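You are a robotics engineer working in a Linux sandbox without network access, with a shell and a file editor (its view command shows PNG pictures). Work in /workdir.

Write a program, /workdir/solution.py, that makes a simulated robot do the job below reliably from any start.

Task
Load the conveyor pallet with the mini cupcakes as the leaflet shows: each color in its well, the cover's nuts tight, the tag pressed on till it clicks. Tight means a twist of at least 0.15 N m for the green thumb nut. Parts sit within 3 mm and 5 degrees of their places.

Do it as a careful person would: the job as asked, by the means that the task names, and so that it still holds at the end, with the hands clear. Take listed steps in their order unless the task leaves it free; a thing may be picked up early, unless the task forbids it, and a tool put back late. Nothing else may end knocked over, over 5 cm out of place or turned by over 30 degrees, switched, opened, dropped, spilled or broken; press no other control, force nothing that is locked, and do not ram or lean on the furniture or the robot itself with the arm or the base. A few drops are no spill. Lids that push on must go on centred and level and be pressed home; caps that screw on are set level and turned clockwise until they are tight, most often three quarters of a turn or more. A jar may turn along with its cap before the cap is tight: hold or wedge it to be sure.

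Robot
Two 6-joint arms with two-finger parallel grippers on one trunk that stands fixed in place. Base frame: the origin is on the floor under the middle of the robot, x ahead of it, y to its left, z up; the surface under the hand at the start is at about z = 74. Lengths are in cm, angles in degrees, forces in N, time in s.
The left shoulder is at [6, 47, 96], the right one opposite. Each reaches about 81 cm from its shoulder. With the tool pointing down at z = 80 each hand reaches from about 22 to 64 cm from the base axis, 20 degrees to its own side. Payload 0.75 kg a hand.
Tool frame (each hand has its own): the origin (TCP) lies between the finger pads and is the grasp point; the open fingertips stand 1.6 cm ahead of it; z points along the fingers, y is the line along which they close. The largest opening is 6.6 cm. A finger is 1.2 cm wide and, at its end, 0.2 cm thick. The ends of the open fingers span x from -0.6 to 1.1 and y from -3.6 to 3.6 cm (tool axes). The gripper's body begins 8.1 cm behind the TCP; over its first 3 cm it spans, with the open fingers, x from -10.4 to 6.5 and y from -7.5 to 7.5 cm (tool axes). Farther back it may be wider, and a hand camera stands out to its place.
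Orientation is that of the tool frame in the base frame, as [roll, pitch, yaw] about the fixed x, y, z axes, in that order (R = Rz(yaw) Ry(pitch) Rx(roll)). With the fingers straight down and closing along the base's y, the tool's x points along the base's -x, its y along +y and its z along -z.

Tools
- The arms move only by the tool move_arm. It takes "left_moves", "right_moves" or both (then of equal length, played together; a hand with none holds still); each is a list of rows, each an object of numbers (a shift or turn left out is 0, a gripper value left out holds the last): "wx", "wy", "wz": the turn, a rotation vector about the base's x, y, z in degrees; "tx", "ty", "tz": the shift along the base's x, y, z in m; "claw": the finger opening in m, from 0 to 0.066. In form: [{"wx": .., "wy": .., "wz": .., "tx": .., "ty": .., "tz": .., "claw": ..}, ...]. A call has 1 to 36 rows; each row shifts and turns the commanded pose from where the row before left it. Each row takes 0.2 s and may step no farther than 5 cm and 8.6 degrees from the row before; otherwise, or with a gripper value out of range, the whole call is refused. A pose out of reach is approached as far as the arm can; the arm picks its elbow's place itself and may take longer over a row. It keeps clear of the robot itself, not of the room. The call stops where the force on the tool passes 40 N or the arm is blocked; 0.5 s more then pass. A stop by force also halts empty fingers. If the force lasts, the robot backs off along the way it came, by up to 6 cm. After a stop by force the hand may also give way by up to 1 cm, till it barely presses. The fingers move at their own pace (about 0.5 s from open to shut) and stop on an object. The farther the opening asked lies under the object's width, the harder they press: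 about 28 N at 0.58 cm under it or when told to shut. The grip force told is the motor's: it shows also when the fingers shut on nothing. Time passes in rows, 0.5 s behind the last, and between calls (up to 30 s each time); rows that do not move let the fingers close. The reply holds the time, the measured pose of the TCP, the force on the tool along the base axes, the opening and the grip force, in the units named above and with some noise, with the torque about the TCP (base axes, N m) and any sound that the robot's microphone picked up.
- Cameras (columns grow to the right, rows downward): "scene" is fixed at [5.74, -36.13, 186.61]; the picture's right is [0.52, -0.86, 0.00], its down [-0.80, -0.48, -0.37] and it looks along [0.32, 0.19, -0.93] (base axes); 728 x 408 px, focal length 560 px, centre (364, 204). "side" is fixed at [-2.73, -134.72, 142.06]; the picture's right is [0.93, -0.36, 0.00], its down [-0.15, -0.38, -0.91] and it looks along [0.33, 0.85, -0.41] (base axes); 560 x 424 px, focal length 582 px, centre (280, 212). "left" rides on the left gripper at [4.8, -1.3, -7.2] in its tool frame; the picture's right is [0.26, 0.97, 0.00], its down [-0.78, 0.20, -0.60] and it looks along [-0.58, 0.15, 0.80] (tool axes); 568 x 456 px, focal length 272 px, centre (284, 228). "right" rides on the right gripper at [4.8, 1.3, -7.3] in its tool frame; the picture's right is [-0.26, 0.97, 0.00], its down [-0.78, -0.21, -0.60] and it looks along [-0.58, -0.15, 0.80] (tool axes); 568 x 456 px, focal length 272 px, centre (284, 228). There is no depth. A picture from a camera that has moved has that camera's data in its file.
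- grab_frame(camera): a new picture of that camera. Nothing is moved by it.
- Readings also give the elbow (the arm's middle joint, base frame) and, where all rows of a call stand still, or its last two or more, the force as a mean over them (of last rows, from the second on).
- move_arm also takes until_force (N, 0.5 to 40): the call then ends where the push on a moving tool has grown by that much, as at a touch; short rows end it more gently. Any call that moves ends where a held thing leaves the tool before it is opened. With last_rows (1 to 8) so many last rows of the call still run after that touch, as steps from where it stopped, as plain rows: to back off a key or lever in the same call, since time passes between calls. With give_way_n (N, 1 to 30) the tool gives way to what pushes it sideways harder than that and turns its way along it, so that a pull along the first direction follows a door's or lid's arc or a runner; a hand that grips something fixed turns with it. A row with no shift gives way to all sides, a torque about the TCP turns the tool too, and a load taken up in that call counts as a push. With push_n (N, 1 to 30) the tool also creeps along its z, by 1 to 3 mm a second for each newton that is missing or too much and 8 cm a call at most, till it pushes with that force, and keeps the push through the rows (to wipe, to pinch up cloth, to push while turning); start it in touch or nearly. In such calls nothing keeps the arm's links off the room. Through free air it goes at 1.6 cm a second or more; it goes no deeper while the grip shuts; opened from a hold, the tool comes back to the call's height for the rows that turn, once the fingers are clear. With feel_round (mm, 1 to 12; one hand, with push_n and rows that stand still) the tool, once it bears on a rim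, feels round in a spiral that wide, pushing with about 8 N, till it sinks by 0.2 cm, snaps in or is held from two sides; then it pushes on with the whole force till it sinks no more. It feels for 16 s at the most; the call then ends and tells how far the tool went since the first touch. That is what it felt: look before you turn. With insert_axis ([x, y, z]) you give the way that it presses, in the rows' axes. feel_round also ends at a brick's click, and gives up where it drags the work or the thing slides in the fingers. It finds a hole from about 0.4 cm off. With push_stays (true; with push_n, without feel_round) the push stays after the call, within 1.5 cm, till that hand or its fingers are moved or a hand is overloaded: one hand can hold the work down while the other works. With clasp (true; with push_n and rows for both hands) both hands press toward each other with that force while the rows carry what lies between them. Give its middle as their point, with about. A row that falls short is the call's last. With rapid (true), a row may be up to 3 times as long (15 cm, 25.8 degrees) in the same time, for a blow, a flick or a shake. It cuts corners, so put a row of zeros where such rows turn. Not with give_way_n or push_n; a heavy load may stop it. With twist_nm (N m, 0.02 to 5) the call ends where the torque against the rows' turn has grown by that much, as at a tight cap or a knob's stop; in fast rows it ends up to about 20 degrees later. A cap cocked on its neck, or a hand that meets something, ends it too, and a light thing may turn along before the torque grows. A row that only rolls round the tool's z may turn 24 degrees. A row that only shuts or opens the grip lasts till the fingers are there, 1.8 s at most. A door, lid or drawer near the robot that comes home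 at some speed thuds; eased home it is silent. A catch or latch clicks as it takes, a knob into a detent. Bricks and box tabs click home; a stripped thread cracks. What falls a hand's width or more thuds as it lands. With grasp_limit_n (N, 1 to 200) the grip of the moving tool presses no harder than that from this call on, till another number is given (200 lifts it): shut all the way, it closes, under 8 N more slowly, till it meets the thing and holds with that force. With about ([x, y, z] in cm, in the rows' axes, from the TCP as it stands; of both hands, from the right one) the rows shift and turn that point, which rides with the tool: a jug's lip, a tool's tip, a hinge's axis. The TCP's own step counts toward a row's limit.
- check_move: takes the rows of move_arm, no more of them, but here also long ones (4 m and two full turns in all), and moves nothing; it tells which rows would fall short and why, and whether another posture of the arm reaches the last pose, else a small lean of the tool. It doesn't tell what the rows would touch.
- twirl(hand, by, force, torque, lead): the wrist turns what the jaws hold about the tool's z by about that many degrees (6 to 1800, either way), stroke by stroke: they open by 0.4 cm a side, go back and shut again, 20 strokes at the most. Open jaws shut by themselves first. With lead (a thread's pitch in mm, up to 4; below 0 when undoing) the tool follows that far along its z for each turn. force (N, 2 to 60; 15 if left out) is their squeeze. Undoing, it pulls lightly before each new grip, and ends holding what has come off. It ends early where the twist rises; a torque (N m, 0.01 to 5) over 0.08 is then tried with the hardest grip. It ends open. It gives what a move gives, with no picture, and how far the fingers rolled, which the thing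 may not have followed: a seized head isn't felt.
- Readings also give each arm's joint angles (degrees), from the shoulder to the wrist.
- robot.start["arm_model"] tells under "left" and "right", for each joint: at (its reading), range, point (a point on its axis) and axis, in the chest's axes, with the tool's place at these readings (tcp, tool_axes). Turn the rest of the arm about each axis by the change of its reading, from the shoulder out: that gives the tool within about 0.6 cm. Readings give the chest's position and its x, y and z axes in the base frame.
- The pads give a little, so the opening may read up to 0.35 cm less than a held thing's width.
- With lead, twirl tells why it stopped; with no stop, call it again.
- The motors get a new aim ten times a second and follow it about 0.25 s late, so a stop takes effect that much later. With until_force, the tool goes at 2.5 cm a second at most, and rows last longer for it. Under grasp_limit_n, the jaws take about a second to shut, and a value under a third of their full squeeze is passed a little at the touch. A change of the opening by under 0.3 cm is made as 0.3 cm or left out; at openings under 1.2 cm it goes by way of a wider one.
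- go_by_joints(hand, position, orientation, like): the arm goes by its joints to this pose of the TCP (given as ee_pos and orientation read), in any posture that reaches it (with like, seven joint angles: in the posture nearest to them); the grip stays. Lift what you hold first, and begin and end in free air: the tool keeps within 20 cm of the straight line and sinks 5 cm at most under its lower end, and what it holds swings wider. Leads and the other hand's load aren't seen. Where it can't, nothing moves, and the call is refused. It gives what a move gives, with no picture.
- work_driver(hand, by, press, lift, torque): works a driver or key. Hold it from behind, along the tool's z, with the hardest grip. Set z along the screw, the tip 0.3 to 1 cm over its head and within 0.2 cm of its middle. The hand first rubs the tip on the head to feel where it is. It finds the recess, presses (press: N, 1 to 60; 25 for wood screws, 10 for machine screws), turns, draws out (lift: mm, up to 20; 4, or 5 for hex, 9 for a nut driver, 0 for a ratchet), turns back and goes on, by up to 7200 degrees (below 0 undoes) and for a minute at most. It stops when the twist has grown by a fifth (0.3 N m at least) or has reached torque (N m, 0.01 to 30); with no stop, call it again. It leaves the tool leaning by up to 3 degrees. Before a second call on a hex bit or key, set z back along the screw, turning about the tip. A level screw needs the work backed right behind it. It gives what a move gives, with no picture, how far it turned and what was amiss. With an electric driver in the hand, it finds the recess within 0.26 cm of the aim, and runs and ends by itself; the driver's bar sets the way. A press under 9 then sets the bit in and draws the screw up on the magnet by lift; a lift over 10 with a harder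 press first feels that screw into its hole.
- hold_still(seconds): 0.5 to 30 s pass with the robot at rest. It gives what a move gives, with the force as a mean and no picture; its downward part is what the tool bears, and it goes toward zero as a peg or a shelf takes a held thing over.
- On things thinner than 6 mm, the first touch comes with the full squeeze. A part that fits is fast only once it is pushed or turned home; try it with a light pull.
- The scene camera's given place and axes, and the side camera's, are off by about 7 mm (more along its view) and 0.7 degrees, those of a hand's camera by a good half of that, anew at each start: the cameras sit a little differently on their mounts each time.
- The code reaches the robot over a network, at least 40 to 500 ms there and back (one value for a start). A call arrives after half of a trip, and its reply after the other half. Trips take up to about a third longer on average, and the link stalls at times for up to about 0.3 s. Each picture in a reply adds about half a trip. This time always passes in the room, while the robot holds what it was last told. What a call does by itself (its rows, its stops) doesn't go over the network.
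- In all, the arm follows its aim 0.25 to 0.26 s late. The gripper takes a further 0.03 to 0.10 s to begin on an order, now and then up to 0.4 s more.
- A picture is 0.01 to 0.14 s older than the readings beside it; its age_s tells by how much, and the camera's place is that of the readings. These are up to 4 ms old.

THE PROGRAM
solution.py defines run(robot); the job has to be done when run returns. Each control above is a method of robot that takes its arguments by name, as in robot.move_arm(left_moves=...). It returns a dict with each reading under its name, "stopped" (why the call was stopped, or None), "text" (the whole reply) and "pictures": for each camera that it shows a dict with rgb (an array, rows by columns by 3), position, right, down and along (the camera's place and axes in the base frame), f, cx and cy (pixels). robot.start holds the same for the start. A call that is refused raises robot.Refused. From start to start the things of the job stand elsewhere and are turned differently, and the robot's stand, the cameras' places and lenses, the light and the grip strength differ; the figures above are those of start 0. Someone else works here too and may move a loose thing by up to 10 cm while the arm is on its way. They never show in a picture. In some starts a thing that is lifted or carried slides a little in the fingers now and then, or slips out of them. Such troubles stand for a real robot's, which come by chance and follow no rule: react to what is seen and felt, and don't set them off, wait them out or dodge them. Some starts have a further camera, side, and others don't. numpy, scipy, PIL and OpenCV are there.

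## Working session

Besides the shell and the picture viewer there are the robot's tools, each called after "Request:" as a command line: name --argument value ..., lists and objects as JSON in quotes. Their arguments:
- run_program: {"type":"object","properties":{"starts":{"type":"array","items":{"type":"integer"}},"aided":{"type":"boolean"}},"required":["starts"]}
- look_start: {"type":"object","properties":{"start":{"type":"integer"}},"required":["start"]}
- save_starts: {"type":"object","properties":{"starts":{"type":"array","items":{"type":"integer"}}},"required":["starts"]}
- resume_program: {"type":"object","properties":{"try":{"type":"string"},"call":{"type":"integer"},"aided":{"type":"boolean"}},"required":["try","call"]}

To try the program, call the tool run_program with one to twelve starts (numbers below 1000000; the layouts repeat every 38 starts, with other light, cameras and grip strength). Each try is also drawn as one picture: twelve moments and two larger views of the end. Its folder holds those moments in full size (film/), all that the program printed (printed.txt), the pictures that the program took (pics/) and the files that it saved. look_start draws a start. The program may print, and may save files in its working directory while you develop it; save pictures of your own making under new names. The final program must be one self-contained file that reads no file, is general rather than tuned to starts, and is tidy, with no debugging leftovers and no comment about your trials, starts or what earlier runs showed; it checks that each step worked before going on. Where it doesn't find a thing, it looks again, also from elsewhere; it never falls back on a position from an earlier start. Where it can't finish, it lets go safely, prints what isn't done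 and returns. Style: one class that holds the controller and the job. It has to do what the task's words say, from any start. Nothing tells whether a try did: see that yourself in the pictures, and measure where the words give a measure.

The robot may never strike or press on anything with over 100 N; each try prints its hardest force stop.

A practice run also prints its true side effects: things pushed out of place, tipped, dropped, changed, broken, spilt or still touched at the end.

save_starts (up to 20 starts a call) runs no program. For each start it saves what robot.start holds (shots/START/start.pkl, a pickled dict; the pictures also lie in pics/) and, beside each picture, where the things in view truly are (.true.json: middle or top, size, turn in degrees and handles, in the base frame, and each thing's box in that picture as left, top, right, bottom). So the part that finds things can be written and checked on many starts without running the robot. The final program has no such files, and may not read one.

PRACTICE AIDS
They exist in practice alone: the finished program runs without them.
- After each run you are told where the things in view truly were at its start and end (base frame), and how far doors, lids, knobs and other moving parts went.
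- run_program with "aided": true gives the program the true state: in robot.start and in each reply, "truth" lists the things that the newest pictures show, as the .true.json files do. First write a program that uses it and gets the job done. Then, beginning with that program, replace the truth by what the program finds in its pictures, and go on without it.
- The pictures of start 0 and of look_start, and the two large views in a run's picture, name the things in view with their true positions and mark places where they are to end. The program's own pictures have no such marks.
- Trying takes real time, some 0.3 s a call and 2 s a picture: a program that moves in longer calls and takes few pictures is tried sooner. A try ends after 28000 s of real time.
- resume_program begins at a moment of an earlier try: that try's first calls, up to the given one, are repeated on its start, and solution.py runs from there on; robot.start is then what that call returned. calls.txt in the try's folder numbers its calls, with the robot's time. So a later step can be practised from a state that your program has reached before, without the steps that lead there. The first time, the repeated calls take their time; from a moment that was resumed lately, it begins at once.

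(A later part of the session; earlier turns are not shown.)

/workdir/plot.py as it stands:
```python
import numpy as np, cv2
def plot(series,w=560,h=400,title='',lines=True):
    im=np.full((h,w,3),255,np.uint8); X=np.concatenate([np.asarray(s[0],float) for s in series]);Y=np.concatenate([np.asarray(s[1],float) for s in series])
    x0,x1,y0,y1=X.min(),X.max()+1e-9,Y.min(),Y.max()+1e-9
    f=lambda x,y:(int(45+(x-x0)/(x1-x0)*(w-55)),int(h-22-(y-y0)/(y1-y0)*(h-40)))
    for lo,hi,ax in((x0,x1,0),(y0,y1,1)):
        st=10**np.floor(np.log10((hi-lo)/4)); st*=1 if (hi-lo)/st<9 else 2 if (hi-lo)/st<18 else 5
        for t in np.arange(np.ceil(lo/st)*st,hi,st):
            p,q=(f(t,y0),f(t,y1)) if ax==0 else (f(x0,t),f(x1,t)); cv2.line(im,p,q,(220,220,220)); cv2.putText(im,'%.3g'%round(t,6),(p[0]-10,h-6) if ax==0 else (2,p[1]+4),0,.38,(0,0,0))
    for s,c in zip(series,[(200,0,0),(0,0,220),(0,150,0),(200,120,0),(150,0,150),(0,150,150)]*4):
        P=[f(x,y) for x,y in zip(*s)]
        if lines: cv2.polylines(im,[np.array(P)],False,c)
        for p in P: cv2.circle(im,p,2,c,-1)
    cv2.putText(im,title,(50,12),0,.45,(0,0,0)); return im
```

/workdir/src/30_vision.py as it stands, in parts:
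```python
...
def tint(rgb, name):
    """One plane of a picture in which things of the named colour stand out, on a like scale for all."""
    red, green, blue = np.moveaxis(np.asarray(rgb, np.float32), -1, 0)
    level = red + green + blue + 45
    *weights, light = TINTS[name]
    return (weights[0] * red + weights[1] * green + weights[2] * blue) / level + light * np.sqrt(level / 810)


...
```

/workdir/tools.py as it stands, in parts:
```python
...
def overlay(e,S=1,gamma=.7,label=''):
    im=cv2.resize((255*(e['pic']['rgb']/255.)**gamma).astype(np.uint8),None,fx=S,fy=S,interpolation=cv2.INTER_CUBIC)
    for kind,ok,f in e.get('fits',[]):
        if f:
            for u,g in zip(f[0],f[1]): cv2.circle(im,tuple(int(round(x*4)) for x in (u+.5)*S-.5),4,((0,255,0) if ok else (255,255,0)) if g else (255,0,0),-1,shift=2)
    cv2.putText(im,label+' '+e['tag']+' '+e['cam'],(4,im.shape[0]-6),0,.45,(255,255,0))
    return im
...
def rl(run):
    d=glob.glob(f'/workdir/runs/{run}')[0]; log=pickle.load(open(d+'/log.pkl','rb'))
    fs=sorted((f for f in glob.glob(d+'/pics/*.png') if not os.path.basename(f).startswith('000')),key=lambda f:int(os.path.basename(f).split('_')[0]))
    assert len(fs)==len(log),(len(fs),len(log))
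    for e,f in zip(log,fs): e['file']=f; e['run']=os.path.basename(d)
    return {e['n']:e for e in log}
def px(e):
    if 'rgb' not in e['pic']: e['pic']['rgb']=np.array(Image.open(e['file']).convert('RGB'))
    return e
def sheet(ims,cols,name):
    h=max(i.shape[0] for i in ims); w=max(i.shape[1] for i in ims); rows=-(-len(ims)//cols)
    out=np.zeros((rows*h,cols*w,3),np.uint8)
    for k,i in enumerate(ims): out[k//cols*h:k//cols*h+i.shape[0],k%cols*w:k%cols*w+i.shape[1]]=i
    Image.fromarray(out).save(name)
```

```bash
cd /workdir && cat exp_base.py e0.py mk.sh lg.sh v.py; cat src/45_fit.py src/47_find.py src/30_vision.py
```

```text
import pickle,sys,time
TRIES=4
np.set_printoptions(suppress=True,precision=2,linewidth=200)
KIND={'conveyor pallet':'pallet','nest plate':'nest','clear cover':'cover','green thumb nut':'nut','orange tag':'tag'}
MID={'cupcake':2.7,'nut':.8,'tag':.9,'nest':1.8,'cover':3.9,'pallet':1.9}
class Lab(PalletLoader):
    def __init__(s,robot):
        s.log=[]; s.out=open('log.txt','w'); s.truth=robot.start.get('truth'); s.npic=0; s.last_fit=None
        super().__init__(robot)
    def say(s,*a): print(*a,file=s.out,flush=True)
    def where(s):
        f=sys._getframe(2); n=[]
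        while f and len(n)<4:
            if f.f_code.co_name not in('move','follow','look','expect','<listcomp>','<genexpr>','grab','play','wrapped','observe'): n.append(f.f_code.co_name)
            f=f.f_back
        return '<'.join(n[:3])
    def grab(s,c):
        r=s.robot.grab_frame(camera=c); p=r['pictures'][c]; s.truth=r.get('truth'); s.npic+=1
        s.log.append(dict(cam=c,n=s.npic,tag=s.where(),clock=s.reply['clock'],pic={k:v for k,v in p.items() if k!='rgb'},truth=s.truth,fits=[],opening={h:s.opening(h) for h in HANDS}))
        s.note(); return p
    def note(s):
        e=s.log[-1]; e.update(eye=s.pose(s.cameras[e['cam']]),tools={h:s.pose(h) for h in HANDS},things=[(t.kind,t.colour,s.pose(t)) for t in s.things])
    def off(s,t):
        T=[a for a in s.truth or [] if KIND.get(a['name'],'cupcake' if 'mini' in a['name'] else None)==t.kind and (not t.colour or t.colour in a['name'])]
        if not T: return ''
        m=apply(s.pose(t),[0,0,MID[t.kind]]); a=min(T,key=lambda a:norm(m-a['centre']))
        return 'true %s tilt %s off %s'%(a['centre'],a['tilt'],m-a['centre'])
    def observe(s,c,p,t):
        f=super().observe(c,p,t); l=s.last_fit; e=s.log[-1]
        M=s.relation(t,t.parent)[0] if t.parent else None
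        s.say('   #%d'%s.npic,e['tag'].split('<')[0],c,name_of(t),'ok' if f else 'BAD',*(('p%.2f l%d s%.0f'%(l.part,l.length,l.surprise),) if l else ()),s.off(t),*(('rel',M[:3,3],'tl %.1f'%np.degrees(np.arccos(min(1,s.pose(t)[2,2])))) if t.parent else ()))
        e['fits'].append((t.kind,f,l and (l.edge.pixels.astype(np.float32),l.good,None))); s.note()
        return f
    def play(s,rows,**o):
        try: return super().play(rows,**o)
        finally:
            r=s.reply
            if r['stopped'] or r.get('heard') or 'heard' in r['text']: s.say('!!! t%.0f'%r['clock'],s.where(),r['stopped'],r.get('heard'),[l for l in r['text'].split('\n') if 'heard' in l])
    def follow(s,paths,free=False,**o):
        r=super().follow(paths,free,**o)
        for h,ps in paths.items():
            e=pose_error(ps[-1],s.pose(h)); s.say('t%.0f'%r['clock'],s.where(),h,ps[-1][:3,3],'err',e[:3],np.degrees(e[3:]).round(1),'F',r[h+'_ft_force'],'w',r[h+'_grip_width'],'push %d'%s.arms[h].push if s.arms[h].push else '')
        return r
    def close_on(s,h,k):
        try: super().close_on(h,k)
        finally: s.say('GRIP',h,k,s.opening(h),s.reply[h+'_grasp_force'])
    def turn_nut(s,h,q):
        super().turn_nut(h,q); s.say('ROLL',h,'(48, 4, %d)'%(25 if q>20 else 15),s.reply[h+'_moment'][2],'w',s.opening(h))
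    def is_tight(s,h):
        q=s.arms[h].joints[5]; m=super().is_tight(h); s.say('TEST',h,m,'rolled %.0f'%np.degrees(s.arms[h].joints[5]-q),s.opening(h),s.reply[h+'_grasp_force']); return m
    def withdraw(s): s.say('== WITHDRAW'); super().withdraw()
    def attempt(s,step,*a):
        for again in range(TRIES):
            try:
                if again: s.withdraw(); s.survey()
                step(*a); return True
            except (RuntimeError,s.robot.Refused) as m:
                print(f"At {s.reply['clock']:.0f} s: {m}"); s.say('== MISHAP',m)
        return False
    def save(s): pickle.dump(s.log,open('log.pkl','wb'))
def traced(name):
    def wrapped(s,*a,**k):
        s.say('== %s t%.0f'%(name,s.reply['clock']),*[name_of(x) if hasattr(x,'kind') else '%s lean %.0f cost %.1f'%(x.hand,np.degrees(np.arccos(-x.hold[2,2])),x.cost) if hasattr(x,'hold') else x if isinstance(x,np.ndarray) else '' for x in a])
        try: return getattr(PalletLoader,name)(s,*a,**k)
        except Exception as e: s.say('== FAILED',name,repr(e)); raise
    setattr(Lab,name,wrapped)
for n in 'survey calibrate take put_aside slide fit_plate seat_cupcake screw_on press_on'.split(): traced(n)
def run(robot):
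    s=Lab(robot)
    try: s.work()
    finally: s.save()

#!/bin/bash
# mk.sh experiment.py  -> solution.py
cat src/*.py exp_base.py $1 > solution.py
# lg.sh dir pattern before after [nth]
grep -n -E "$2" runs/$1/log.txt | sed -n "${5:-1}p" | cut -d: -f1 | (read n; sed -n "$((n-$3)),$((n+$4))p" runs/$1/log.txt) | sed -E 's/ +/ /g; s/\[ /[/g; s/ \]/]/g; s/<fill//; s/<attempt//' | cut -c1-175
# v.py out.png cols [raw] run:n,n ...
from tools import *
a=sys.argv[1:]; out,cols=a[0],int(a[1]); raw='raw' in a; ims=[]
for x in a[2:]:
    if ':' not in x: continue
    r,ns=x.split(':'); L=rl(r)
    for n in ns.split(','):
        e=px(L[int(n)])
        if raw: e['fits']=[]
        ims.append(overlay(e,1,.8,r[-7:]+' #'+n))
sheet(ims,cols,out)

def fit_edges(picture, thing, pose, doubt, hidden):
    """Fits a part's edges to the picture, from its expected pose in the camera's axes and that pose's
    covariance. Gives the fitted pose, what the edges tell about it, and how much of them was found."""
    height, width = picture["rgb"].shape[:2]
    planes = {}

    def visible_edges(pose):
        parts = edges_of(thing, inv(pose)[:3, 3])
        names = np.concatenate([[name] * len(points) for name, points, _ in parts])
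        points, steps = (np.concatenate([part[k] for part in parts]) for k in (1, 2))
        seen = apply(pose, points)
        pixels = project(picture, seen)
        keep = (seen[:, 2] > 2) & (np.abs(pixels - [width / 2, height / 2]) < [width / 2 - 4, height / 2 - 4]).all(1)
        keep[keep] = ~hidden(points[keep], pixels[keep], pose)
        names, points, steps, seen, pixels = (a[keep] for a in (names, points, steps, seen, pixels))
        along = project(picture, apply(pose, points + steps / 2)) - project(picture, apply(pose, points - steps / 2))
        length = norm(along, axis=1) + 1e-9
        lens = np.concatenate([np.broadcast_to(np.eye(2), (len(seen), 2, 2)), -seen[:, :2, None] / seen[:, 2:, None]], 2)
        shift = picture["f"] / seen[:, 2:, None] * lens @ pose[:3, :3]
        for name in set(names) - set(planes):
            planes[name] = tint(picture["rgb"], name)
        return SimpleNamespace(names=names, pixels=pixels, length=length, along=along / length[:, None],
                               out=along[:, ::-1] * [-1, 1] / length[:, None],
                               slope=np.concatenate([shift, np.cross(points[:, None], shift)], 2))

    def read(images, edge, pixels):
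        values = np.zeros(pixels.shape[:-1], np.float32)
        for name in set(edge.names):
            values[edge.names == name] = sample(images[name], pixels[edge.names == name])
        return values

    def contrast(inner, outer):
        """What lies behind a white cupcake may be paler than it."""
        return np.maximum(inner - outer, 0.6 * (outer - inner)) if thing.colour == "white" else inner - outer

    def spread_of(edge, doubt):
        return np.sqrt(np.einsum("nai,ij,naj->n", edge.slope, doubt, edge.slope).mean())

    edge = visible_edges(pose)
    if len(edge.names) < 8:
        return None
    rough = ROUGHNESS.get(thing.kind, 0.0) * picture["f"] / pose[2, 3]
    expected, step, cloud = pose, np.zeros(6), doubt
    chance = np.random.default_rng(0)
    for _ in range(5):
        spread = spread_of(edge, cloud)
        if spread < 1.5:
            break
        blur = np.clip(spread / 5, 1.0, 4.0)
        soft = {name: cv2.GaussianBlur(plane, (0, 0), blur) for name, plane in planes.items()}
        tries = step + chance.multivariate_normal(np.zeros(6), 1.5 * cloud, 3000, check_valid="ignore")
        pixels = edge.pixels[:, None] + (edge.slope @ tries.T).transpose(0, 2, 1)
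        reach = 1.3 * blur * edge.out[:, None]
        drop = np.clip(contrast(read(soft, edge, pixels - reach), read(soft, edge, pixels + reach)), -0.05, 0.15)
        score = np.sqrt(edge.length) @ drop
        best = tries[np.argsort(-score)[:12]]
        step, cloud = best[:3].mean(0), 0.5 * np.cov(best.T) + 0.06 * cloud
    pose = expected @ nudge(step)
    firmness = inv(doubt + 1e-10 * np.eye(6))
    for radius in (7, 5, 3, 3, 2.5):
        radius += round(2 * rough)
        edge = visible_edges(pose)
        if len(edge.names) < 8:
            return None
        offsets = np.arange(-radius - 1, radius + 1.1, 0.5)
        across = edge.pixels[:, None] + offsets[:, None] * edge.out[:, None]
        profile = sum(read(planes, edge, across + k * edge.along[:, None]) for k in (-1, 0, 1)) / 3
        drop, offsets = contrast(profile[:, :-4], profile[:, 4:]), offsets[2:-2]
        peak = np.clip(np.argmax(drop * np.exp(-0.5 * (offsets / radius) ** 2), 1), 1, len(offsets) - 2)
        before, strength, after = (drop[np.arange(len(peak)), peak + k] for k in (-1, 0, 1))
        miss = offsets[peak] + 0.5 * np.clip(0.5 * (before - after) / np.minimum(before - 2 * strength + after, -1e-6), -1, 1)
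        found = strength > 0.025
        share = np.minimum(edge.length, 8) / max(8, np.minimum(edge.length, 8).sum() / (10 if rough else 40))
        rows = np.c_[np.einsum("na,nai->ni", edge.out, edge.slope), np.ones(len(miss))]
        off = own_step(expected, pose)
        scale, step = max(0.5, rough, radius / 4 - 0.1), np.zeros(7)
        for _ in range(3):
            weight = found * share / (scale ** 2 + (miss - rows @ step) ** 2)
            info, pull = rows.T @ (weight[:, None] * rows), rows.T @ (weight * miss)
            info[6, 6] += 0.4 ** -2
            step = np.linalg.solve(info + np.pad(firmness, (0, 1)), pull - np.r_[firmness @ off, 0])
        fitted, pose = pose, pose @ nudge(step[:6])
    good = found & (np.abs(miss - rows @ step) < 1.2 + 1.5 * rough)
    return SimpleNamespace(pose=fitted, info=info[:6, :6] - np.outer(info[6, :6], info[6, :6]) / info[6, 6],
                           pull=pull[:6] - info[6, :6] * pull[6] / info[6, 6], surprise=off @ firmness @ off,
                           length=edge.length.sum(), part=edge.length @ good / edge.length.sum(),
                           edge=edge, miss=miss - rows @ step, good=good, bias=step[6])


def own_step(start, goal):
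    """The small step, in the start's own axes, that leads to the goal."""
    between = inv(start) @ goal
    return np.r_[between[:3, 3], rot_vector(between)]



# ---------------------------------------------------------------- finding things on the table

CELL = 0.5
GRID = np.stack(np.meshgrid(np.arange(5, 95, CELL), np.arange(-85, 75, CELL), indexing="ij"), -1)
WORK_AREA = (np.abs(GRID - (46, -5)) < (33, 65)).all(-1)


def top_view(picture, eye, image, z):
    """The image as it falls on a plane so high over the table; zero where the camera doesn't see."""
    pixels = project(picture, apply(inv(eye), np.dstack([GRID, np.full(GRID.shape[:2], TABLE + z)])))
    return cv2.remap(image.astype(np.float32), *np.moveaxis(pixels, -1, 0).astype(np.float32), cv2.INTER_LINEAR)


def cover_up(mask, picture, pose, solids):
    """Marks in the mask what the solids hide; the pose is theirs in the camera's axes."""
    for x, y, half_x, half_y, _, low, high in solids:
        corners = apply(pose, [(x + i * (half_x + 0.5), y + j * (half_y + 0.5), z)
                               for i in (-1, 1) for j in (-1, 1) for z in (low, high)])
        cv2.fillConvexPoly(mask, cv2.convexHull(project(picture, corners).round().astype(np.int32)), 1)


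def find_by_outline(picture, eye, mask, thing):
    """The pose on the table at which a large part's outline matches best, in a list that may be empty."""
    layers, whole = [], 0.0
    for name, points, steps in edges_of(thing, 1000 * UP):
        if thing.kind == "cover":           # its ears and its knob show best
            steps = steps * np.where((np.abs(points[:, :1]) > 11) | (points[:, 2:] > 5), 3, 1)
        levels = 2.5 * np.round(points[:, 2] / 2.5) if np.ptp(points[:, 2]) > 2 else 0 * points[:, 2] + points[0, 2]
        for z in set(levels):
            plane = cv2.GaussianBlur(top_view(picture, eye, tint(picture["rgb"], name), z), (0, 0), 0.8)
            seen = cv2.erode(top_view(picture, eye, 1 - mask, z), np.ones((5, 5))) > 0.99
            rise = np.array(np.gradient(plane)).transpose(1, 2, 0) @ [1, 1j]
            layers.append((np.fft.fft2(seen * rise / np.maximum(np.abs(rise), 0.012)),
                           points[levels == z, :2] @ [1, 1j], steps[levels == z, :2] @ [1j, -1]))
        whole += norm(steps[:, :2], axis=1).sum()
    best = ({"leaflet": 0.8, "cover": 0.52}.get(thing.kind, 0.6) * whole, [])
    for yaw in rad(np.arange(*{"pallet": (0, 360), "leaflet": (-135, -45)}.get(thing.kind, (0, 180)), 3)):
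        spectrum = 0
        for rises, places, inward in layers:
            places, pattern = places * np.exp(1j * yaw) / CELL, np.zeros(GRID.shape[:2], complex)
            np.add.at(pattern, (places.real.round().astype(int), places.imag.round().astype(int)), inward)
            spectrum = spectrum + rises * np.fft.fft2(pattern * np.exp(1j * yaw)).conj()
        score = np.fft.ifft2(spectrum).real * WORK_AREA * (thing.kind != "leaflet" or GRID[..., 0] > 45)
        if score.max() > best[0]:
            best = (score.max(), [upright([*GRID[np.unravel_index(score.argmax(), score.shape)], TABLE], yaw)])
    return best[1]


def find_by_colour(picture, eye, mask, thing):
    """The poses on the table of round patches of a small part's colour and size, the best first."""
    rgb = cv2.GaussianBlur(picture["rgb"].astype(np.float32), (0, 0), 0.7) + 1
    near = (np.abs(GRID - (45, -8)) < (20, 45)).all(-1) & (top_view(picture, eye, 1 - mask, 0) > 0.99)
    table = top_view(picture, eye, rgb, 0)[near]
    if len(table) < 500:
        return []
    rgb /= np.median(table[np.argsort(table.sum(1))[len(table) // 5:len(table) // 2]], 0)
    level, (least, most, *hue) = rgb.mean(2), COLOURS[thing.colour]
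    stray = norm(-np.diff(rgb, axis=2) / level[..., None] - hue, axis=2) / (0.03 + 0.05 * least + 0.2 * norm(hue))
    likeness = np.exp(-0.5 * (stray ** 2 + (np.log(level / np.clip(level, least, most)) / 0.2) ** 2)) * (1 - mask)
    radius, z = {"cupcake": (2.0, 3.8), "nut": (1.3, 1.2), "tag": (1.2, 1.3)}[thing.kind]
    away = CELL * norm(np.mgrid[-8:9, -8:9], axis=0)
    disc, around = away < 0.85 * radius, np.abs(away - radius - 1.1) < 0.4
    score = cv2.filter2D(top_view(picture, eye, likeness, z), -1, disc / disc.sum() - 1.5 * around / around.sum())
    score *= WORK_AREA
    poses = []
    while score.max() > 0.42 and len(poses) < 6:
        distance = norm(GRID - GRID[np.unravel_index(score.argmax(), score.shape)], axis=2)
        weight = np.maximum(score - 0.6 * score.max(), 0) * (distance < radius)
        poses.append(upright([*(GRID * weight[..., None]).sum((0, 1)) / weight.sum(), TABLE]))
        score[distance < 1.6 * radius] = 0
    return poses

# ---------------------------------------------------------------- pictures

TINTS = {                         # weights of red, green and blue, and of the brightness
    "light": (0, 0, 0, 1), "dark": (0, 0, 0, -1), "blue": (-1.5, 0, 1.5, 0), "green": (-1, 2, -1, 0),
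    "orange": (1.2, 0, -1.2, 0), "pink": (2, -1.5, -0.5, 0), "white": (2, -1, -1, 1), "brown": (2, -1, -1, -0.5),
}


def project(picture, points):
    """Pixels of points given in the camera's axes."""
    depth = np.maximum(points[..., 2:], 0.5)
    return picture["f"] * points[..., :2] / depth + [picture["cx"] - 0.5, picture["cy"] - 0.5]


def sample(image, pixels):
    pixels = np.asarray(pixels, np.float32)
    return cv2.remap(image, pixels[..., 0], pixels[..., 1], cv2.INTER_LINEAR, borderMode=cv2.BORDER_REPLICATE)


def tint(rgb, name):
    """One plane of a picture in which things of the named colour stand out, on a like scale for all."""
    red, green, blue = np.moveaxis(np.asarray(rgb, np.float32), -1, 0)
    level = red + green + blue + 45
    *weights, light = TINTS[name]
    return (weights[0] * red + weights[1] * green + weights[2] * blue) / level + light * np.sqrt(level / 810)


def ring(x, y, radius, count=None):
    count = count or max(12, int(radius * 16))
    angles = 2 * np.pi * np.arange(count) / count
    return np.stack([x + radius * np.cos(angles), y + radius * np.sin(angles)], 1)


def rounded(corners, step=0.4):
    """The outline of a polygon whose corners are given as x, y and radius, counter-clockwise."""
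    corners = np.array(corners, float)
    points = []
    for before, (*corner, radius), after in zip(np.roll(corners, 1, 0), corners, np.roll(corners, -1, 0)):
        back, ahead = [(other[:2] - corner) / norm(other[:2] - corner) for other in (before, after)]
        for angle in np.linspace(0, np.pi / 2, 5 if radius else 1):
            points.append(corner + radius * (back * (1 - np.sin(angle)) + ahead * (1 - np.cos(angle))))
    return np.concatenate([np.linspace(a, b, int(np.ceil(norm(b - a) / step)), endpoint=False)
                           for a, b in zip(points, points[1:] + points[:1])])


def flat_edge(outline, z):
    """The middles and the lengthwise steps of a closed outline; the thing lies to the left of each step."""
    steps = np.roll(outline, -1, 0) - outline
    return np.c_[outline + steps / 2, np.full(len(steps), z)], np.c_[steps, np.zeros(len(steps))]


def plate_edge(outline, low, high, eye):
    """The silhouette of a plate: its lower edge where the side faces the eye, else its upper edge."""
    points, steps = flat_edge(outline, high)
    points[(np.cross(steps, UP) * (eye - points)).sum(1) > 0, 2] = low
    return points, steps


def round_edge(profile, eye):
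    """The silhouette of a convex body of revolution, given as pairs of radius and height."""
    return hull_edge(np.concatenate([np.c_[ring(0, 0, radius, 32), np.full(32, z)] for radius, z in profile]), eye)


def hull_edge(points, eye):
    """The silhouette of the convex body that the points span."""
    along = points.mean(0) - eye
    across = np.cross(along, [0.6, 0.8, 0.01])
    axes = np.array([v / norm(v) for v in (across, np.cross(along, across), along)])
    seen = (points - eye) @ axes.T
    order = cv2.convexHull((1000 * seen[:, :2] / seen[:, 2:]).astype(np.float32), clockwise=True, returnPoints=False)
    hull = points[order[:, 0]]
    hull = np.concatenate([np.linspace(a, b, int(np.ceil(norm(b - a) / 0.3)), endpoint=False)
                           for a, b in zip(hull, np.roll(hull, -1, 0))])
    steps = np.roll(hull, -1, 0) - hull
    return hull + steps / 2, steps
```

```bash
cd /workdir && grep -n MISHAP runs/030_*/log.txt | cut -c1-200; echo; bash lg.sh 030_start35 "MISHAP" 16 1 1
```

```text
runs/030_start20/log.txt:58:== MISHAP the green nut isn't where it should be
runs/030_start27/log.txt:254:== MISHAP the pink cupcake isn't where it should be
runs/030_start27/log.txt:338:== MISHAP the white cupcake isn't where it should be
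runs/030_start29/log.txt:81:== MISHAP the green nut isn't where it should be
runs/030_start29/log.txt:109:== MISHAP the green nut isn't where it should be
runs/030_start29/log.txt:593:== MISHAP the nut isn't on its stud
runs/030_start29/log.txt:614:== MISHAP the green nut isn't where it should be
runs/030_start29/log.txt:635:== MISHAP the green nut isn't where it should be
runs/030_start29/log.txt:720:== MISHAP no hand can bring the green nut to its place
runs/030_start33/log.txt:397:== MISHAP the cover isn't where it should be
runs/030_start35/log.txt:350:== MISHAP the right hand doesn't get to its place
runs/030_start35/log.txt:468:== MISHAP stopped in row 6 (left hand): the held thing left the tool; the commanded pose is now the measured one
runs/030_start35/log.txt:778:== MISHAP stopped in row 11 (right hand): the force on the tool passed its limit at 40 N (the readings are from after the stop); the commanded pose is now the measured one
runs/030_start5/log.txt:101:== MISHAP the pink cupcake isn't where it should be

 #96 reach_for right white cupcake ok p0.97 l300 s0 true [45.2, -41.2, 76.7] tilt 0 off [0.34 -0.07 0.01]
GRIP right cupcake 3.99 2.6
t556 take<fetch<seat_cupcake right [45.7 -41.22 80.4] err [0.11 -0.01 -0.02] [-0.1 -0.2 -0.1] F [-2.1, 0.3, -0.4] w 3.99 
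 #97 watch right white cupcake ok p0.96 l105 s1 true [45.1, -41.2, 79.6] tilt 3 off [0.39 -0.03 -0.15] rel [0.41 0.1 3.64] tl 2.9
t564 travel<hover<set_down right [43.01 1.32 83.85] err [-0.1 -0.09 -0.44] [-0.3 0.2 -0.2] F [-10.3, -13.1, -0.3] w 3.99 
 #98 watch right pallet ok p1.00 l419 s1 true [46.3, -5.3, 75.9] tilt 0 off [0.27 -0.07 -0.]
 #98 watch right nest ok p0.79 l799 s14 true [46.3, -5.3, 77.8] tilt 0 off [0.28 -0.05 0.04] rel [-0.03 0.01 2.04] tl 0.2
 #98 watch right white cupcake ok p0.95 l65 s1 true [42.7, 1.2, 83.4] tilt 2 off [0.4 0.1 -0.06] rel [0.34 0.16 3.68] tl 2.2
t567 hover<set_down<seat_cupcake right [42.91 1.18 80.58] err [-0.18 -0.01 -0.32] [-0.1 -0. -0.] F [-9.2, -12.5, 0.4] w 3.99 
 #99 watch right pallet ok p1.00 l308 s1 true [46.3, -5.3, 75.9] tilt 0 off [0.28 -0.09 -0.]
 #99 watch right nest ok p0.81 l751 s16 true [46.3, -5.3, 77.8] tilt 0 off [0.28 -0.09 0.04] rel [-0.02 -0. 2.04] tl 0.2
 #99 watch right white cupcake ok p1.00 l157 s1 true [42.7, 1.1, 79.9] tilt 3 off [0.33 -0.03 0.08] rel [0.3 0.23 3.62] tl 2.0
t570 settle<hover<set_down right [42.61 0.72 80.53] err [-0.07 -0.15 0.06] [-0.3 0.1 -0.1] F [8.0, 11.3, -1.4] w 3.99 
t572 settle<hover<set_down right [42.61 0.72 80.53] err [-0.09 -0.05 -0.51] [-0.2 0.3 -0.1] F [-10.0, -13.7, 0.3] w 3.99 
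t573 settle<hover<set_down right [42.61 0.72 80.53] err [-0. -0.11 -0.12] [-0.3 -0. -0.1] F [-9.6, -12.8, -1.0] w 3.99 
== FAILED seat_cupcake RuntimeError("the right hand doesn't get to its place")
== MISHAP the right hand doesn't get to its place
== WITHDRAW
```

```bash
cd /workdir && bash lg.sh 030_start35 "MISHAP" 26 1 3; grep -h TEST runs/030_*/log.txt | tr '\n' ';' | cut -c1-2500
```

```text
t1550 reach_for<take<fetch right [63.69 -34.7 80.57] err [-0.02 -0.01 -0.18] [0.2 -0.3 0.] F [-5.1, -1.2, 0.6] w 3.86 
 #192 reach_for right orange tag ok p0.97 l182 s6 true [64.2, -34.3, 74.9] tilt 0 off [0.27 -0.18 0.]
t1553 reach_for<take<fetch right [64.52 -34.46 76.17] err [-0.02 -0.04 -0.24] [-0. -0.2 -0.3] F [-11.6, -3.6, 0.2] w 3.86 
 #193 reach_for right orange tag ok p1.00 l244 s4 true [64.2, -34.3, 74.9] tilt 0 off [0.32 -0.16 0.]
t1556 settle<reach_for<take right [64.58 -34.45 76.17] err [0.07 0.01 -0.11] [-0.1 -0.2 -0.] F [-10.5, -2.5, 0.8] w 3.86 
t1557 settle<reach_for<take right [64.58 -34.45 76.17] err [0.07 -0.01 -0.06] [-0.1 -0.3 -0.] F [-7.2, -1.1, 0.0] w 3.86 
GRIP right tag 2.32 14.7
t1562 take<fetch<set_on_pin right [64.65 -34.46 79.34] err [-0.16 -0.06 0.16] [-0.2 0.1 0.2] F [4.4, 1.7, -1.3] w 2.32 
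 #194 watch right orange tag ok p1.00 l107 s0 true [64.4, -34.3, 77.8] tilt 0 off [0.37 -0.12 -0.06] rel [0.55 -0.02 2.28] tl 0.4
t1568 travel<hover<set_on_pin right [42.2 -19.46 82.04] err [0.05 -0.06 -0.01] [0.1 0.1 0.1] F [-2.0, -1.8, 0.2] w 2.32 
 #195 watch right pallet ok p1.00 l336 s1 true [46.4, -5.2, 75.9] tilt 0 off [0.2 -0.09 -0.01]
 #195 watch right orange tag ok p1.00 l107 s1 true [41.8, -19.5, 80.8] tilt 1 off [0.31 0.09 -0.23] rel [0.51 -0.02 2.32] tl 0.3
t1571 hover<set_on_pin<press_on right [42.2 -19.51 78.77] err [-0.1 0.07 -0.01] [0.2 0.2 0.3] F [-1.3, -1.0, -0.5] w 2.32 
 #196 watch right pallet ok p1.00 l272 s0 true [46.4, -5.2, 75.9] tilt 0 off [0.21 -0.09 -0.01]
 #196 watch right orange tag ok p1.00 l105 s2 true [42.0, -19.6, 77.5] tilt 1 off [0.19 -0.11 0.06] rel [0.55 0.03 2.05] tl 5.1
t1574 settle<hover<set_on_pin right [42.36 -19.29 78.51] err [0.07 0.21 0.01] [0.3 -0.1 -0.1] F [-5.2, -5.0, 2.3] w 2.32 
t1575 settle<hover<set_on_pin right [42.36 -19.29 78.51] err [0.08 0.21 0.01] [0.3 -0.2 -0.2] F [-4.9, -5.8, 3.1] w 2.32 
t1577 settle<hover<set_on_pin right [42.36 -19.29 78.51] err [0.08 0.21 0.03] [0.3 -0.3 -0.1] F [-5.4, -4.6, 2.8] w 2.32 
t1578 settle<wiggle_on<set_on_pin right [42.36 -19.29 78.46] err [0.06 0.21 -0.02] [0.4 -0.2 -0.2] F [-6.5, -6.4, 5.6] w 2.32 
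t1580 settle<wiggle_on<set_on_pin right [42.36 -19.29 78.46] err [0.06 0.2 -0.02] [0.4 -0.2 -0.1] F [-6.7, -6.2, 6.3] w 2.32 
t1582 settle<wiggle_on<set_on_pin right [42.36 -19.29 78.46] err [0.05 0.2 -0.02] [0.3 -0.2 -0.2] F [-6.1, -8.3, 4.6] w 2.32 
t1584 settle<wiggle_on<set_on_pin right [42.36 -19.29 78.46] err [0.06 0.2 -0.02] [0.4 -0.2 -0.2] F [-9.2, -9.4, 4.6] w 2.32 
 #197 watch right pallet ok p1.00 l237 s0 true [46.4, -5.2, 75.9] tilt 0 off [0.21 -0.09 -0.01]
 #197 watch right orange tag ok p1.00 l108 s3 true [42.0, -19.7, 77.2] tilt 5 off [0.12 -0.03 -0.02] rel [0.54 0.01 2.15] tl 2.0
!!! t1587 wiggle_on<set_on_pin<press_on stopped in row 11 (right hand): the force on the tool passed its limit at 40 N (the readings are from after the stop); the commanded po
== FAILED press_on RuntimeError('stopped in row 11 (right hand): the force on the tool passed its limit at 40 N (the readings are from after the stop); the commanded pose is n
== MISHAP stopped in row 11 (right hand): the force on the tool passed its limit at 40 N (the readings are from after the stop); the commanded pose is now the measured one
== WITHDRAW
TEST left False rolled 0 3.44 0.0;TEST left False rolled 0 3.37 0.0;TEST left False rolled 1 3.38 0.0;TEST left True rolled 8 2.57 24.2;TEST right False rolled 1 3.44 0.1;TEST right False rolled 0 3.42 0.1;TEST right False rolled -0 3.4 0.2;TEST right True rolled 21 2.57 22.4;TEST right False rolled 1 3.36 0.0;TEST right False rolled 1 3.44 0.0;TEST right False rolled 0 3.44 0.1;TEST right True rolled 2 2.57 27.8;TEST left False rolled 0 3.37 0.0;TEST left False rolled 0 3.4 0.2;TEST left False rolled 0 3.38 0.0;TEST left True rolled 11 2.59 28.3;TEST left False rolled 0 3.34 0.0;TEST left False rolled 1 3.38 0.2;TEST left False rolled 0 3.38 0.0;TEST left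 True rolled 16 2.55 21.5;TEST right False rolled 0 3.38 0.0;TEST right False rolled 1 3.34 0.0;TEST right False rolled 0 3.34 0.2;TEST right False rolled -0 3.34 0.1;TEST right True rolled 14 2.58 21.7;TEST left False rolled 0 3.46 0.1;TEST left False rolled 1 3.38 0.1;TEST left False rolled 0 3.38 0.2;TEST left True rolled 5 2.66 25.6;TEST right False rolled 1 3.46 0.2;TEST right False rolled 1 3.44 0.2;TEST right False rolled 0 3.44 0.0;TEST right True rolled 4 2.57 23.4;TEST left False rolled 1 3.43 0.1;TEST left False rolled 0 3.38 0.0;TEST left False rolled 0 3.35 0.1;TEST left False rolled 0 3.41 0.0;TEST left True rolled 15 2.55 27.3;TEST right False rolled 0 3.35 0.0;TEST right False rolled 0 3.35 0.0;TEST right False rolled 0 3.35 0.0;TEST right True rolled 2 2.55 27.0;TEST right False rolled -0 3.36 0.1;TEST right False rolled 0 3.36 0.1;TEST right False rolled 0 3.36 0.1;TEST right True rolled 8 2.56 21.6;TEST left False rolled 0 3.37 0.1;TEST left False rolled 0 3.37 0.1;TEST left False rolled 1 3.37 0.1;TEST left True rolled 24 2.57 21.5;TEST right False rolled 0 3.43 0.0;TEST right False rolled 0 3.43 0.1;TEST right False rolled 1 3.43 0.1;TEST right True rolled 7 2.57 22.8;TEST left False rolled 0 3.36 0.0;TEST left False rolled 1 3.42 0.0;TEST left False rolled 0 3.39 0.0;TEST left False rolled 0 3.36 0.0;TEST left True rolled 1 2.62 26.8;TEST right False rolled 0 3.36 0.0;TEST right False rolled 0 3.36 0.0;TEST right False rolled 0 3.36 0.0;TEST right True rolled 17 2.56 26.6;TEST left False rolled 0 3.37 0.1;TEST left False rolled 0 3.37 0.0;TEST left False rolled 0 3.37 0.0;TEST left False rolled 1 3.37 0.0;TEST left True rolled 15 2.57 25.0;TEST right False rolled 0 3.37 0.0;TEST right False rolled 1 3.37 0.1;TEST right False rolled 1 3.37 0.1;TEST right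 True rolled 2 2.61 24.8;TEST l
```

```bash
cd /workdir && python v.py /tmp/a.png 2 030_start35:194,195,196,197 && grep -n "== take\|== press_on" runs/030_start35/log.txt | tail -5; bash lg.sh 030_start35 "MISHAP" 0 60 3 | cut -c1-160
```

```text
648:== take t1191 green nut left lean 0 cost 4.1
747:== press_on t1534 orange tag
748:== take t1534 orange tag right lean 12 cost 3.9
790:== press_on t1609 orange tag
791:== take t1609 orange tag right lean 12 cost 4.3
== MISHAP stopped in row 11 (right hand): the force on the tool passed its limit at 40 N (the readings are from after the stop); the commanded pose is now the m
== WITHDRAW
t1589 rise<withdraw<withdraw right [42.13 -19.51 82.39] err [-0.57 -0.69 -0.71] [-2. 1.7 0.4] F [-1.5, -1.7, -1.3] w 2.32 
t1596 travel<withdraw<withdraw right [64.82 -34.39 78.19] err [-0.32 -0.27 0.06] [-0.8 0.9 0.2] F [5.7, 0.5, -0.4] w 2.32 
 #198 withdraw right orange tag ok p1.00 l108 s2 true [64.7, -34.0, 76.8] tilt 5 off [0.17 -0.18 0.01] rel [0.55 -0. 2.17] tl 0.4
t1600 lower<withdraw<withdraw right [64.79 -34.39 76.22] err [-0.24 -0.36 -0.14] [-0.8 0.7 0.3] F [-6.8, -1.7, 0.0] w 2.32 
t1603 rise<withdraw<withdraw right [65.15 -34. 81.31] err [-0.19 -0.21 0.25] [-0.6 0.6 0.1] F [4.2, 0.9, -1.0] w 3.72 
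t1609 travel<park<withdraw right [1. -19.5 100.] err [0.17 -0.23 0.24] [-0.4 -0.5 -0.] F [0.8, -0.7, -1.6] w 3.72 
== survey t1609
 #199 search scene pallet ok p1.00 l378 s0 true [46.4, -5.2, 75.9] tilt 0 off [0.22 -0.09 -0.01]
 #199 search scene leaflet ok p1.00 l250 s0 
 #199 search scene orange tag ok p0.97 l30 s1 true [64.7, -33.9, 74.9] tilt 0 off [0.33 -0.25 0.]
== press_on t1609 orange tag
== take t1609 orange tag right lean 12 cost 4.3
t1617 travel<reach_for<take right [63.76 -32.85 84.97] err [-0.21 -0.22 -0.32] [-0.5 0.5 -0.] F [-14.2, -4.3, -1.4] w 3.72 
 #200 reach_for right orange tag ok p0.99 l143 s0 true [64.7, -33.9, 74.9] tilt 0 off [0.28 -0.18 0.]
t1620 reach_for<take<fetch right [64.37 -33.45 80.57] err [-0.28 -0.24 -0.23] [-0.5 0.8 -0.1] F [-0.8, -0.9, 0.4] w 3.72 
 #201 reach_for right orange tag ok p0.93 l180 s1 true [64.7, -33.9, 74.9] tilt 0 off [0.25 -0.21 0.]
t1623 reach_for<take<fetch right [64.99 -34.15 76.17] err [-0.23 -0.19 -0.21] [-0.5 0.5 0.2] F [-3.8, -1.0, -0.3] w 3.72 
 #202 reach_for right orange tag ok p1.00 l206 s6 true [64.7, -33.9, 74.9] tilt 0 off [0.18 -0.27 0.]
t1626 settle<reach_for<take right [64.92 -34.21 76.17] err [-0.2 -0.19 0.12] [-0.4 0.4 -0.3] F [2.3, 0.0, -1.5] w 3.72 
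t1627 settle<reach_for<take right [64.92 -34.21 76.17] err [0.03 -0.03 0.06] [-0. -0. 0.] F [-11.1, -2.7, 0.4] w 3.72 
GRIP right tag 2.27 14.4
t1632 take<fetch<set_on_pin right [65.05 -34.18 79.24] err [-0.05 -0.06 0.2] [-0. 0. -0.3] F [-5.8, -3.4, -1.4] w 2.27 
 #203 watch right orange tag ok p1.00 l97 s2 true [64.9, -33.9, 77.7] tilt 0 off [0.22 -0.24 0.01] rel [0.45 -0.01 2.18] tl 0.2
t1640 travel<hover<set_on_pin right [42.19 -19.54 81.93] err [-0.09 -0.24 0.02] [-0.2 0.4 0.] F [3.2, 2.9, -0.1] w 2.27 
 #204 watch right pallet ok p1.00 l353 s1 true [46.4, -5.2, 75.9] tilt 0 off [0.22 -0.1 -0.01]
 #204 watch right orange tag ok p1.00 l97 s1 true [42.0, -19.3, 80.7] tilt 1 off [0.29 0.06 -0.16] rel [0.41 -0.02 2.21] tl 0.5
t1642 hover<set_on_pin<press_on right [42.17 -19.59 78.65] err [0.1 0.09 -0.06] [0.2 0.2 -0.1] F [-2.0, -1.4, 0.1] w 2.27 
 #205 watch right pallet ok p1.00 l253 s0 true [46.4, -5.2, 75.9] tilt 0 off [0.22 -0.1 -0.01]
 #205 watch right orange tag ok p1.00 l97 s1 true [41.9, -19.6, 77.5] tilt 0 off [0.21 -0.04 -0.08] rel [0.41 -0.02 2.17] tl 0.5
t1645 settle<hover<set_on_pin right [42.19 -19.56 78.6] err [0.09 0.06 0.03] [0.1 0.1 -0.3] F [-0.3, -0.6, -0.6] w 2.27 
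t1646 settle<hover<set_on_pin right [42.19 -19.56 78.6] err [-0.04 0.14 0.08] [0.1 -0. 0.2] F [-1.9, -2.4, -0.3] w 2.27 
t1648 settle<hover<set_on_pin right [42.19 -19.56 78.6] err [0.05 0.02 0.05] [0.2 -0.1 -0.1] F [-3.5, -3.4, -2.0] w 2.27 
 #206 watch right pallet ok p1.00 l242 s2 true [46.4, -5.2, 75.9] tilt 0 off [0.22 -0.1 -0.01]
 #206 watch right orange tag ok p1.00 l97 s0 true [41.9, -19.6, 77.4] tilt 1 off [0.23 0. -0.13] rel [0.42 -0.01 2.13] tl 0.2
t1655 wiggle_on<set_on_pin<press_on right [42.22 -19.53 77.53] err [-0.04 -0.06 -0.02] [-0.2 -0.1 0.3] F [1.1, 0.4, -0.4] w 2.27 
 #207 watch right pallet ok p1.00 l242 s0 true [46.4, -5.2, 75.9] tilt 0 off [0.22 -0.1 -0.01]
 #207 watch right orange tag ok p0.93 l98 s1 true [42.0, -19.4, 76.4] tilt 0 off [0.23 -0.07 -0.12] rel [0.45 0.01 2.14] tl 0.4
t1659 rise<set_on_pin<press_on right [42.3 -19.52 81.58] err [0.04 -0.01 0.06] [-0. -0.1 0.1] F [-1.3, -0.7, -0.8] w 3.67 
 #208 check_seat right pallet ok p1.00 l317 s0 true [46.4, -5.2, 75.9] tilt 0 off [0.22 -0.1 -0.01]
 #208 check_seat right orange tag ok p1.00 l193 s1 true [42.1, -19.4, 76.2] tilt 0 off [0.16 -0.09 -0.14] rel [13.77 -5.57 1.16] tl 1.2
t1664 travel<reach_for<press_on right [41.27 -20.58 88.11] err [-0.2 -0.21 0.] [-0.3 0.1 0.1] F [3.6, 2.7, -0.1] w 0.0 
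 #209 reach_for right orange tag ok p1.00 l138 s1 true [42.1, -19.4, 76.2] tilt 0 off [0.17 -0.08 -0.17] rel [13.77 -5.55 1.13] tl 1.2
t1667 reach_for<press_on right [41.83 -19.91 83.67] err [-0.22 -0.07 -0.18] [-0.3 0.4 -0.1] F [2.6, 1.5, 0.6] w 0.0 
 #210 reach_for right orange tag ok p1.00 l171 s1 true [42.1, -19.4, 76.2] tilt 0 off [0.19 -0.07 -0.21] rel [13.76 -5.53 1.09] tl 1.3
t1669 reach_for<press_on right [42.49 -19.15 79.24] err [0.14 0. 0.02] [-0.2 0. -0.1] F [-2.8, -0.8, -0.7] w 0.0 
 #211 reach_for right orange tag ok p1.00 l157 s0 true [42.1, -19.4, 76.2] tilt 0 off [0.2 -0.06 -0.24] rel [13.75 -5.52 1.07] tl 1.2
t1672 settle<reach_for<press_on right [42.5 -19.15 79.22] err [0.14 0.02 0.08] [0.1 -0.3 0.] F [0.2, 0.2, -1.2] w 0.0 
t1673 settle<reach_for<press_on right [42.5 -19.15 79.22] err [-0.01 -0.06 -0.03] [0. -0. 0.] F [0.1, 1.1, -1.6] w 0.0 
t1675 press_on right [42.51 -19.1 78.8] err [-0.08 -0.04 -0.18] [-0.2 0.3 0.1] F [-0.9, -0.3, 0.1] w 0.0 
t1677 push_down<press_on right [42.59 -19.06 78.99] err [0.04 0.07 0.02] [0.2 -0.1 -0.1] F [1.3, 1.0, 3.8] w 0.0 push 14
t1678 push_down<press_on right [42.55 -19.13 78.96] err [0.02 0.04 0.02] [0.1 -0.1 -0.1] F [1.6, 1.1, 6.6] w 0.0 push 21
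t1680 push_down<press_on right [42.53 -19.17 78.94] err [-0. 0.01 0.] [0.1 0. -0.] F [4.7, 3.9, 10.8] w 0.0 push 28
!!! t1682 push_down<press_on None snap ['heard: snap']
t1682 push_down<press_on right [42.53 -19.18 78.94] err [0.04 0.03 0.13] [0.1 -0.1 0.] F [1.8, 0.3, 13.4] w 0.0 push 35
t1684 rise<press_on right [42.49 -19.21 83.81] err [-0.09 -0.03 0.04] [-0.1 0.3 0.2] F [2.0, 3.2, -1.8] w 0.0 
 #212 check_seat right pallet ok p1.00 l385 s0 true [46.4, -5.2, 75.9] tilt 0 off [0.23 -0.1 -0.01]
 #212 check_seat right orange tag ok p1.00 l179 s6 true [42.1, -19.5, 76.1] tilt 0 off [0.18 0.01 -0.15] rel [13.77 -5.54 1.06] tl 1.3
== WITHDRAW
t1689 rise<withdraw<withdraw right [42.58 -19.1 87.82] err [0.15 0.07 0.09] [-0. -0.1 -0.] F [-3.2, -1.8, -1.5] w 4.9 
```

View /tmp/a.png

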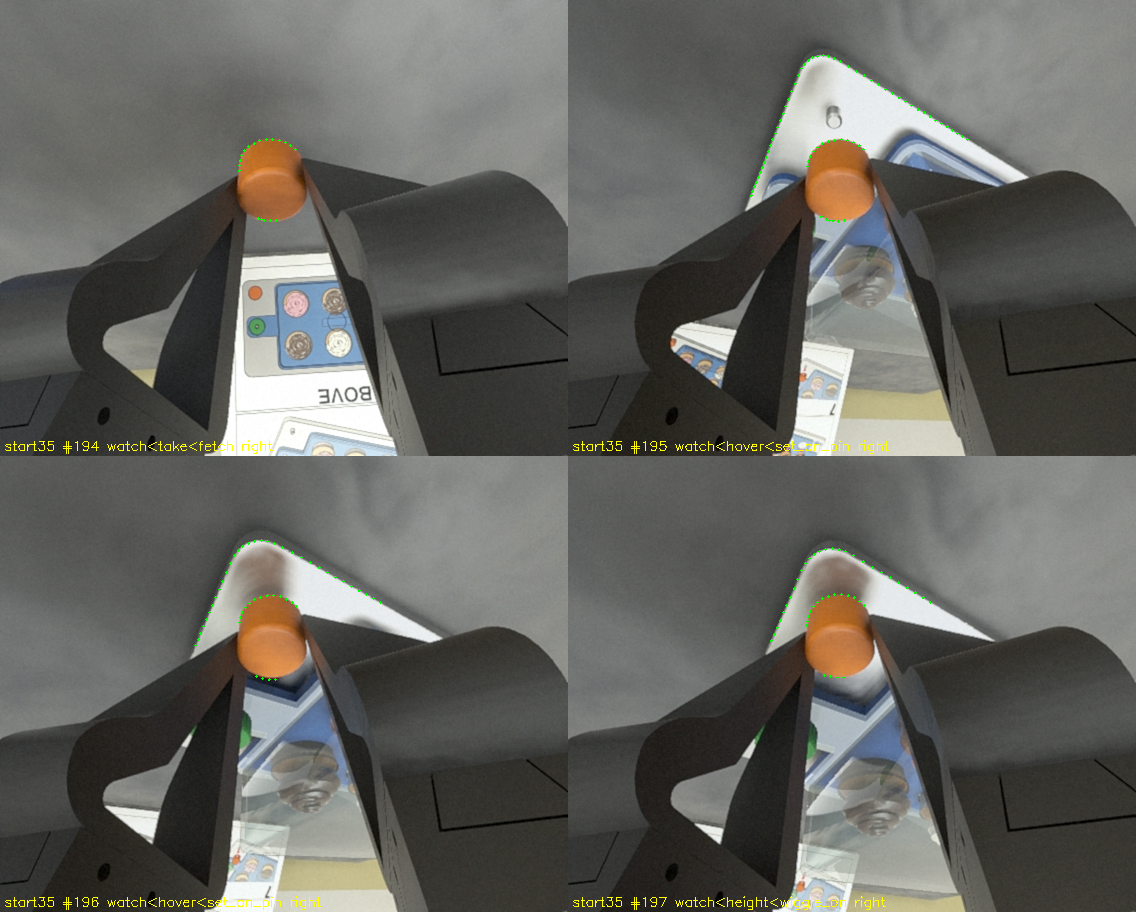

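```bash
cd /workdir && cat tools.py | head -60; cat refit.py
```

```text
import glob,pickle,sys
exec(''.join(open(f).read() for f in sorted(glob.glob('/workdir/src/*.py'))))
from an import grid
from scipy import ndimage as ndi
from plot import plot
np.set_printoptions(suppress=True,precision=2,linewidth=200)
def rlog(run): return pickle.load(open(glob.glob(f'/workdir/runs/{run}')[0]+'/log.pkl','rb'))
def views_of(log,kind,tag=None,k=0):
    out=[]
    for e in log:
        if e['cam'] in HANDS and (tag is None or e['tag']==tag):
            P=[p for kk,c,p in e['things'] if kk==kind][k]
            out.append((e['pic'],inv(e['eye'])@P,finger_mask(e['pic'],inv(e['tools'][e['cam']])@e['eye'],e['reply'][e['cam']+'_grip_width'])))
    return out
def ticks(im,x0,x1,y0,y1,res,txt=''):
    st=.5 if x1-x0<7 else 1
    for x in np.arange(np.ceil(x0/st)*st,x1,st): X=int((x-x0)*res); cv2.line(im,(X,0),(X,6),(255,0,0)); cv2.putText(im,'%g'%x,(X-10,16),0,.33,(255,0,0))
    for y in np.arange(np.ceil(y0/st)*st,y1,st): Y=int((y1-y)*res); cv2.line(im,(0,Y),(6,Y),(255,0,0)); cv2.putText(im,'%g'%y,(8,Y+3),0,.33,(255,0,0))
    cv2.putText(im,txt,(40,im.shape[0]-5),0,.4,(255,255,0)); return im
def stack(views,z,x0,x1,y0,y1,res,maxd=35,grad=False,gain=1,plane='xy'):
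    u,v=np.meshgrid(x0+(np.arange(int((x1-x0)*res))+.5)/res,y1-(np.arange(int((y1-y0)*res))+.5)/res)
    X=np.stack({'xy':[u,v,0*u+z],'xz':[u,0*u+z,v],'yz':[0*u+z,u,v]}[plane],-1); acc=0;W=1e-6
    for p,M,mask in views:
        C=apply(M,X); q=project(p,C); w=(sample(np.pad(1-mask[1:-1,1:-1],1).astype(np.float32),q)>.99)&(norm(C,axis=-1)<maxd)&(C[...,2]>1)
        im=cv2.remap(p['rgb'],*np.moveaxis(q.astype(np.float32),-1,0),cv2.INTER_CUBIC).astype(np.float32)
        if grad:
            g=np.sqrt(im.mean(2)+10); g=np.hypot(ndi.gaussian_filter(g,1.5,order=(0,1)),ndi.gaussian_filter(g,1.5,order=(1,0))); im=np.repeat((g*res/grad).clip(0,1)[...,None]*400,3,2)
        acc=acc+im*w[...,None];W=W+w[...,None]
    return ticks((gain*acc/W).clip(0,255).astype(np.uint8).copy(),x0,x1,y0,y1,res,'%s %g'%(plane,z))
def overlay(e,S=1,gamma=.7,label=''):
    im=cv2.resize((255*(e['pic']['rgb']/255.)**gamma).astype(np.uint8),None,fx=S,fy=S,interpolation=cv2.INTER_CUBIC)
    for kind,ok,f in e.get('fits',[]):
        if f:
            for u,g in zip(f[0],f[1]): cv2.circle(im,tuple(int(round(x*4)) for x in (u+.5)*S-.5),4,((0,255,0) if ok else (255,255,0)) if g else (255,0,0),-1,shift=2)
    cv2.putText(im,label+' '+e['tag']+' '+e['cam'],(4,im.shape[0]-6),0,.45,(255,255,0))
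    return im
import os
from PIL import Image
def rl(run):
    d=glob.glob(f'/workdir/runs/{run}')[0]; log=pickle.load(open(d+'/log.pkl','rb'))
    fs=sorted((f for f in glob.glob(d+'/pics/*.png') if not os.path.basename(f).startswith('000')),key=lambda f:int(os.path.basename(f).split('_')[0]))
    assert len(fs)==len(log),(len(fs),len(log))
    for e,f in zip(log,fs): e['file']=f; e['run']=os.path.basename(d)
    return {e['n']:e for e in log}
def px(e):
    if 'rgb' not in e['pic']: e['pic']['rgb']=np.array(Image.open(e['file']).convert('RGB'))
    return e
def sheet(ims,cols,name):
    h=max(i.shape[0] for i in ims); w=max(i.shape[1] for i in ims); rows=-(-len(ims)//cols)
    out=np.zeros((rows*h,cols*w,3),np.uint8)
    for k,i in enumerate(ims): out[k//cols*h:k//cols*h+i.shape[0],k%cols*w:k%cols*w+i.shape[1]]=i
    Image.fromarray(out).save(name)
# refit.py out cols kind run:n,n
from tools import *
def refit(e,kind,colour=None,idx=0,step=np.zeros(6),spread=np.r_[.15,.15,.15,rad([.7,.7,.7])]):
    px(e); T=[t for t in e['things'] if t[0]==kind and (colour is None or t[1]==colour)][idx]
    thing=SimpleNamespace(kind=kind,colour=T[1]); others=[(k,inv(p)) for k,c,p in e['things'] if p is not T[2]]
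    mask=finger_mask(e['pic'],inv(e['tools'][e['cam']])@e['eye'],e['opening'][e['cam']]) if e['cam'] in HANDS else np.zeros(e['pic']['rgb'].shape[:2],np.uint8)
    hid=lambda points,pixels,pose:(mask[tuple(pixels.round().astype(int).T[::-1])]>0)|obscured(thing,apply(e['eye']@pose,points),e['eye'][:3,3],others)
    P=inv(e['eye'])@T[2]
    f=fit_edges(e['pic'],thing,P@nudge(step),np.diag(spread**2),hid)
    if f: f.off=own_step(P,f.pose)
    return f
if __name__=='__main__':
    import time
    a=sys.argv[1:]; ims=[]
    for x in a[3:]:
        r,ns=x.split(':'); L=rl(r)
        for n in ns.split(','):
            e=L[int(n)]; t=time.time(); f=refit(e,a[2])
            e['fits']=[(a[2],True,f and (f.edge.pixels,f.good))]
            print(x[:11],n,e['cam'],f and 'p%.2f l%d s%.0f'%(f.part,f.length,f.surprise),f and (f.off*[1,1,1,57,57,57]),'%.1fs'%(time.time()-t))
            ims.append(overlay(e,1,.8,r[-7:]+' #'+n))
    sheet(ims,int(a[1]),a[0])
```

```bash
cd /workdir && cat > zz.py <<'E'
from tools import *
L=rl('030_start35'); ims=[]
for n in (195,196,197):
    e=px(L[n]); im=overlay(e,6,.8,'')
    ims.append(im[130*6:235*6,225*6:320*6])
for n in (195,196,197):
    e=px(L[n]); t=tint(e['pic']['rgb'],'orange')[130:235,225:320]
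    ims.append(np.repeat(cv2.resize(((t+.4)*255/1.0).clip(0,255).astype(np.uint8),None,fx=6,fy=6,interpolation=cv2.INTER_NEAREST)[...,None],3,2))
sheet(ims,3,'/tmp/a.png')
E
python zz.py
```

```text
(no output)
```

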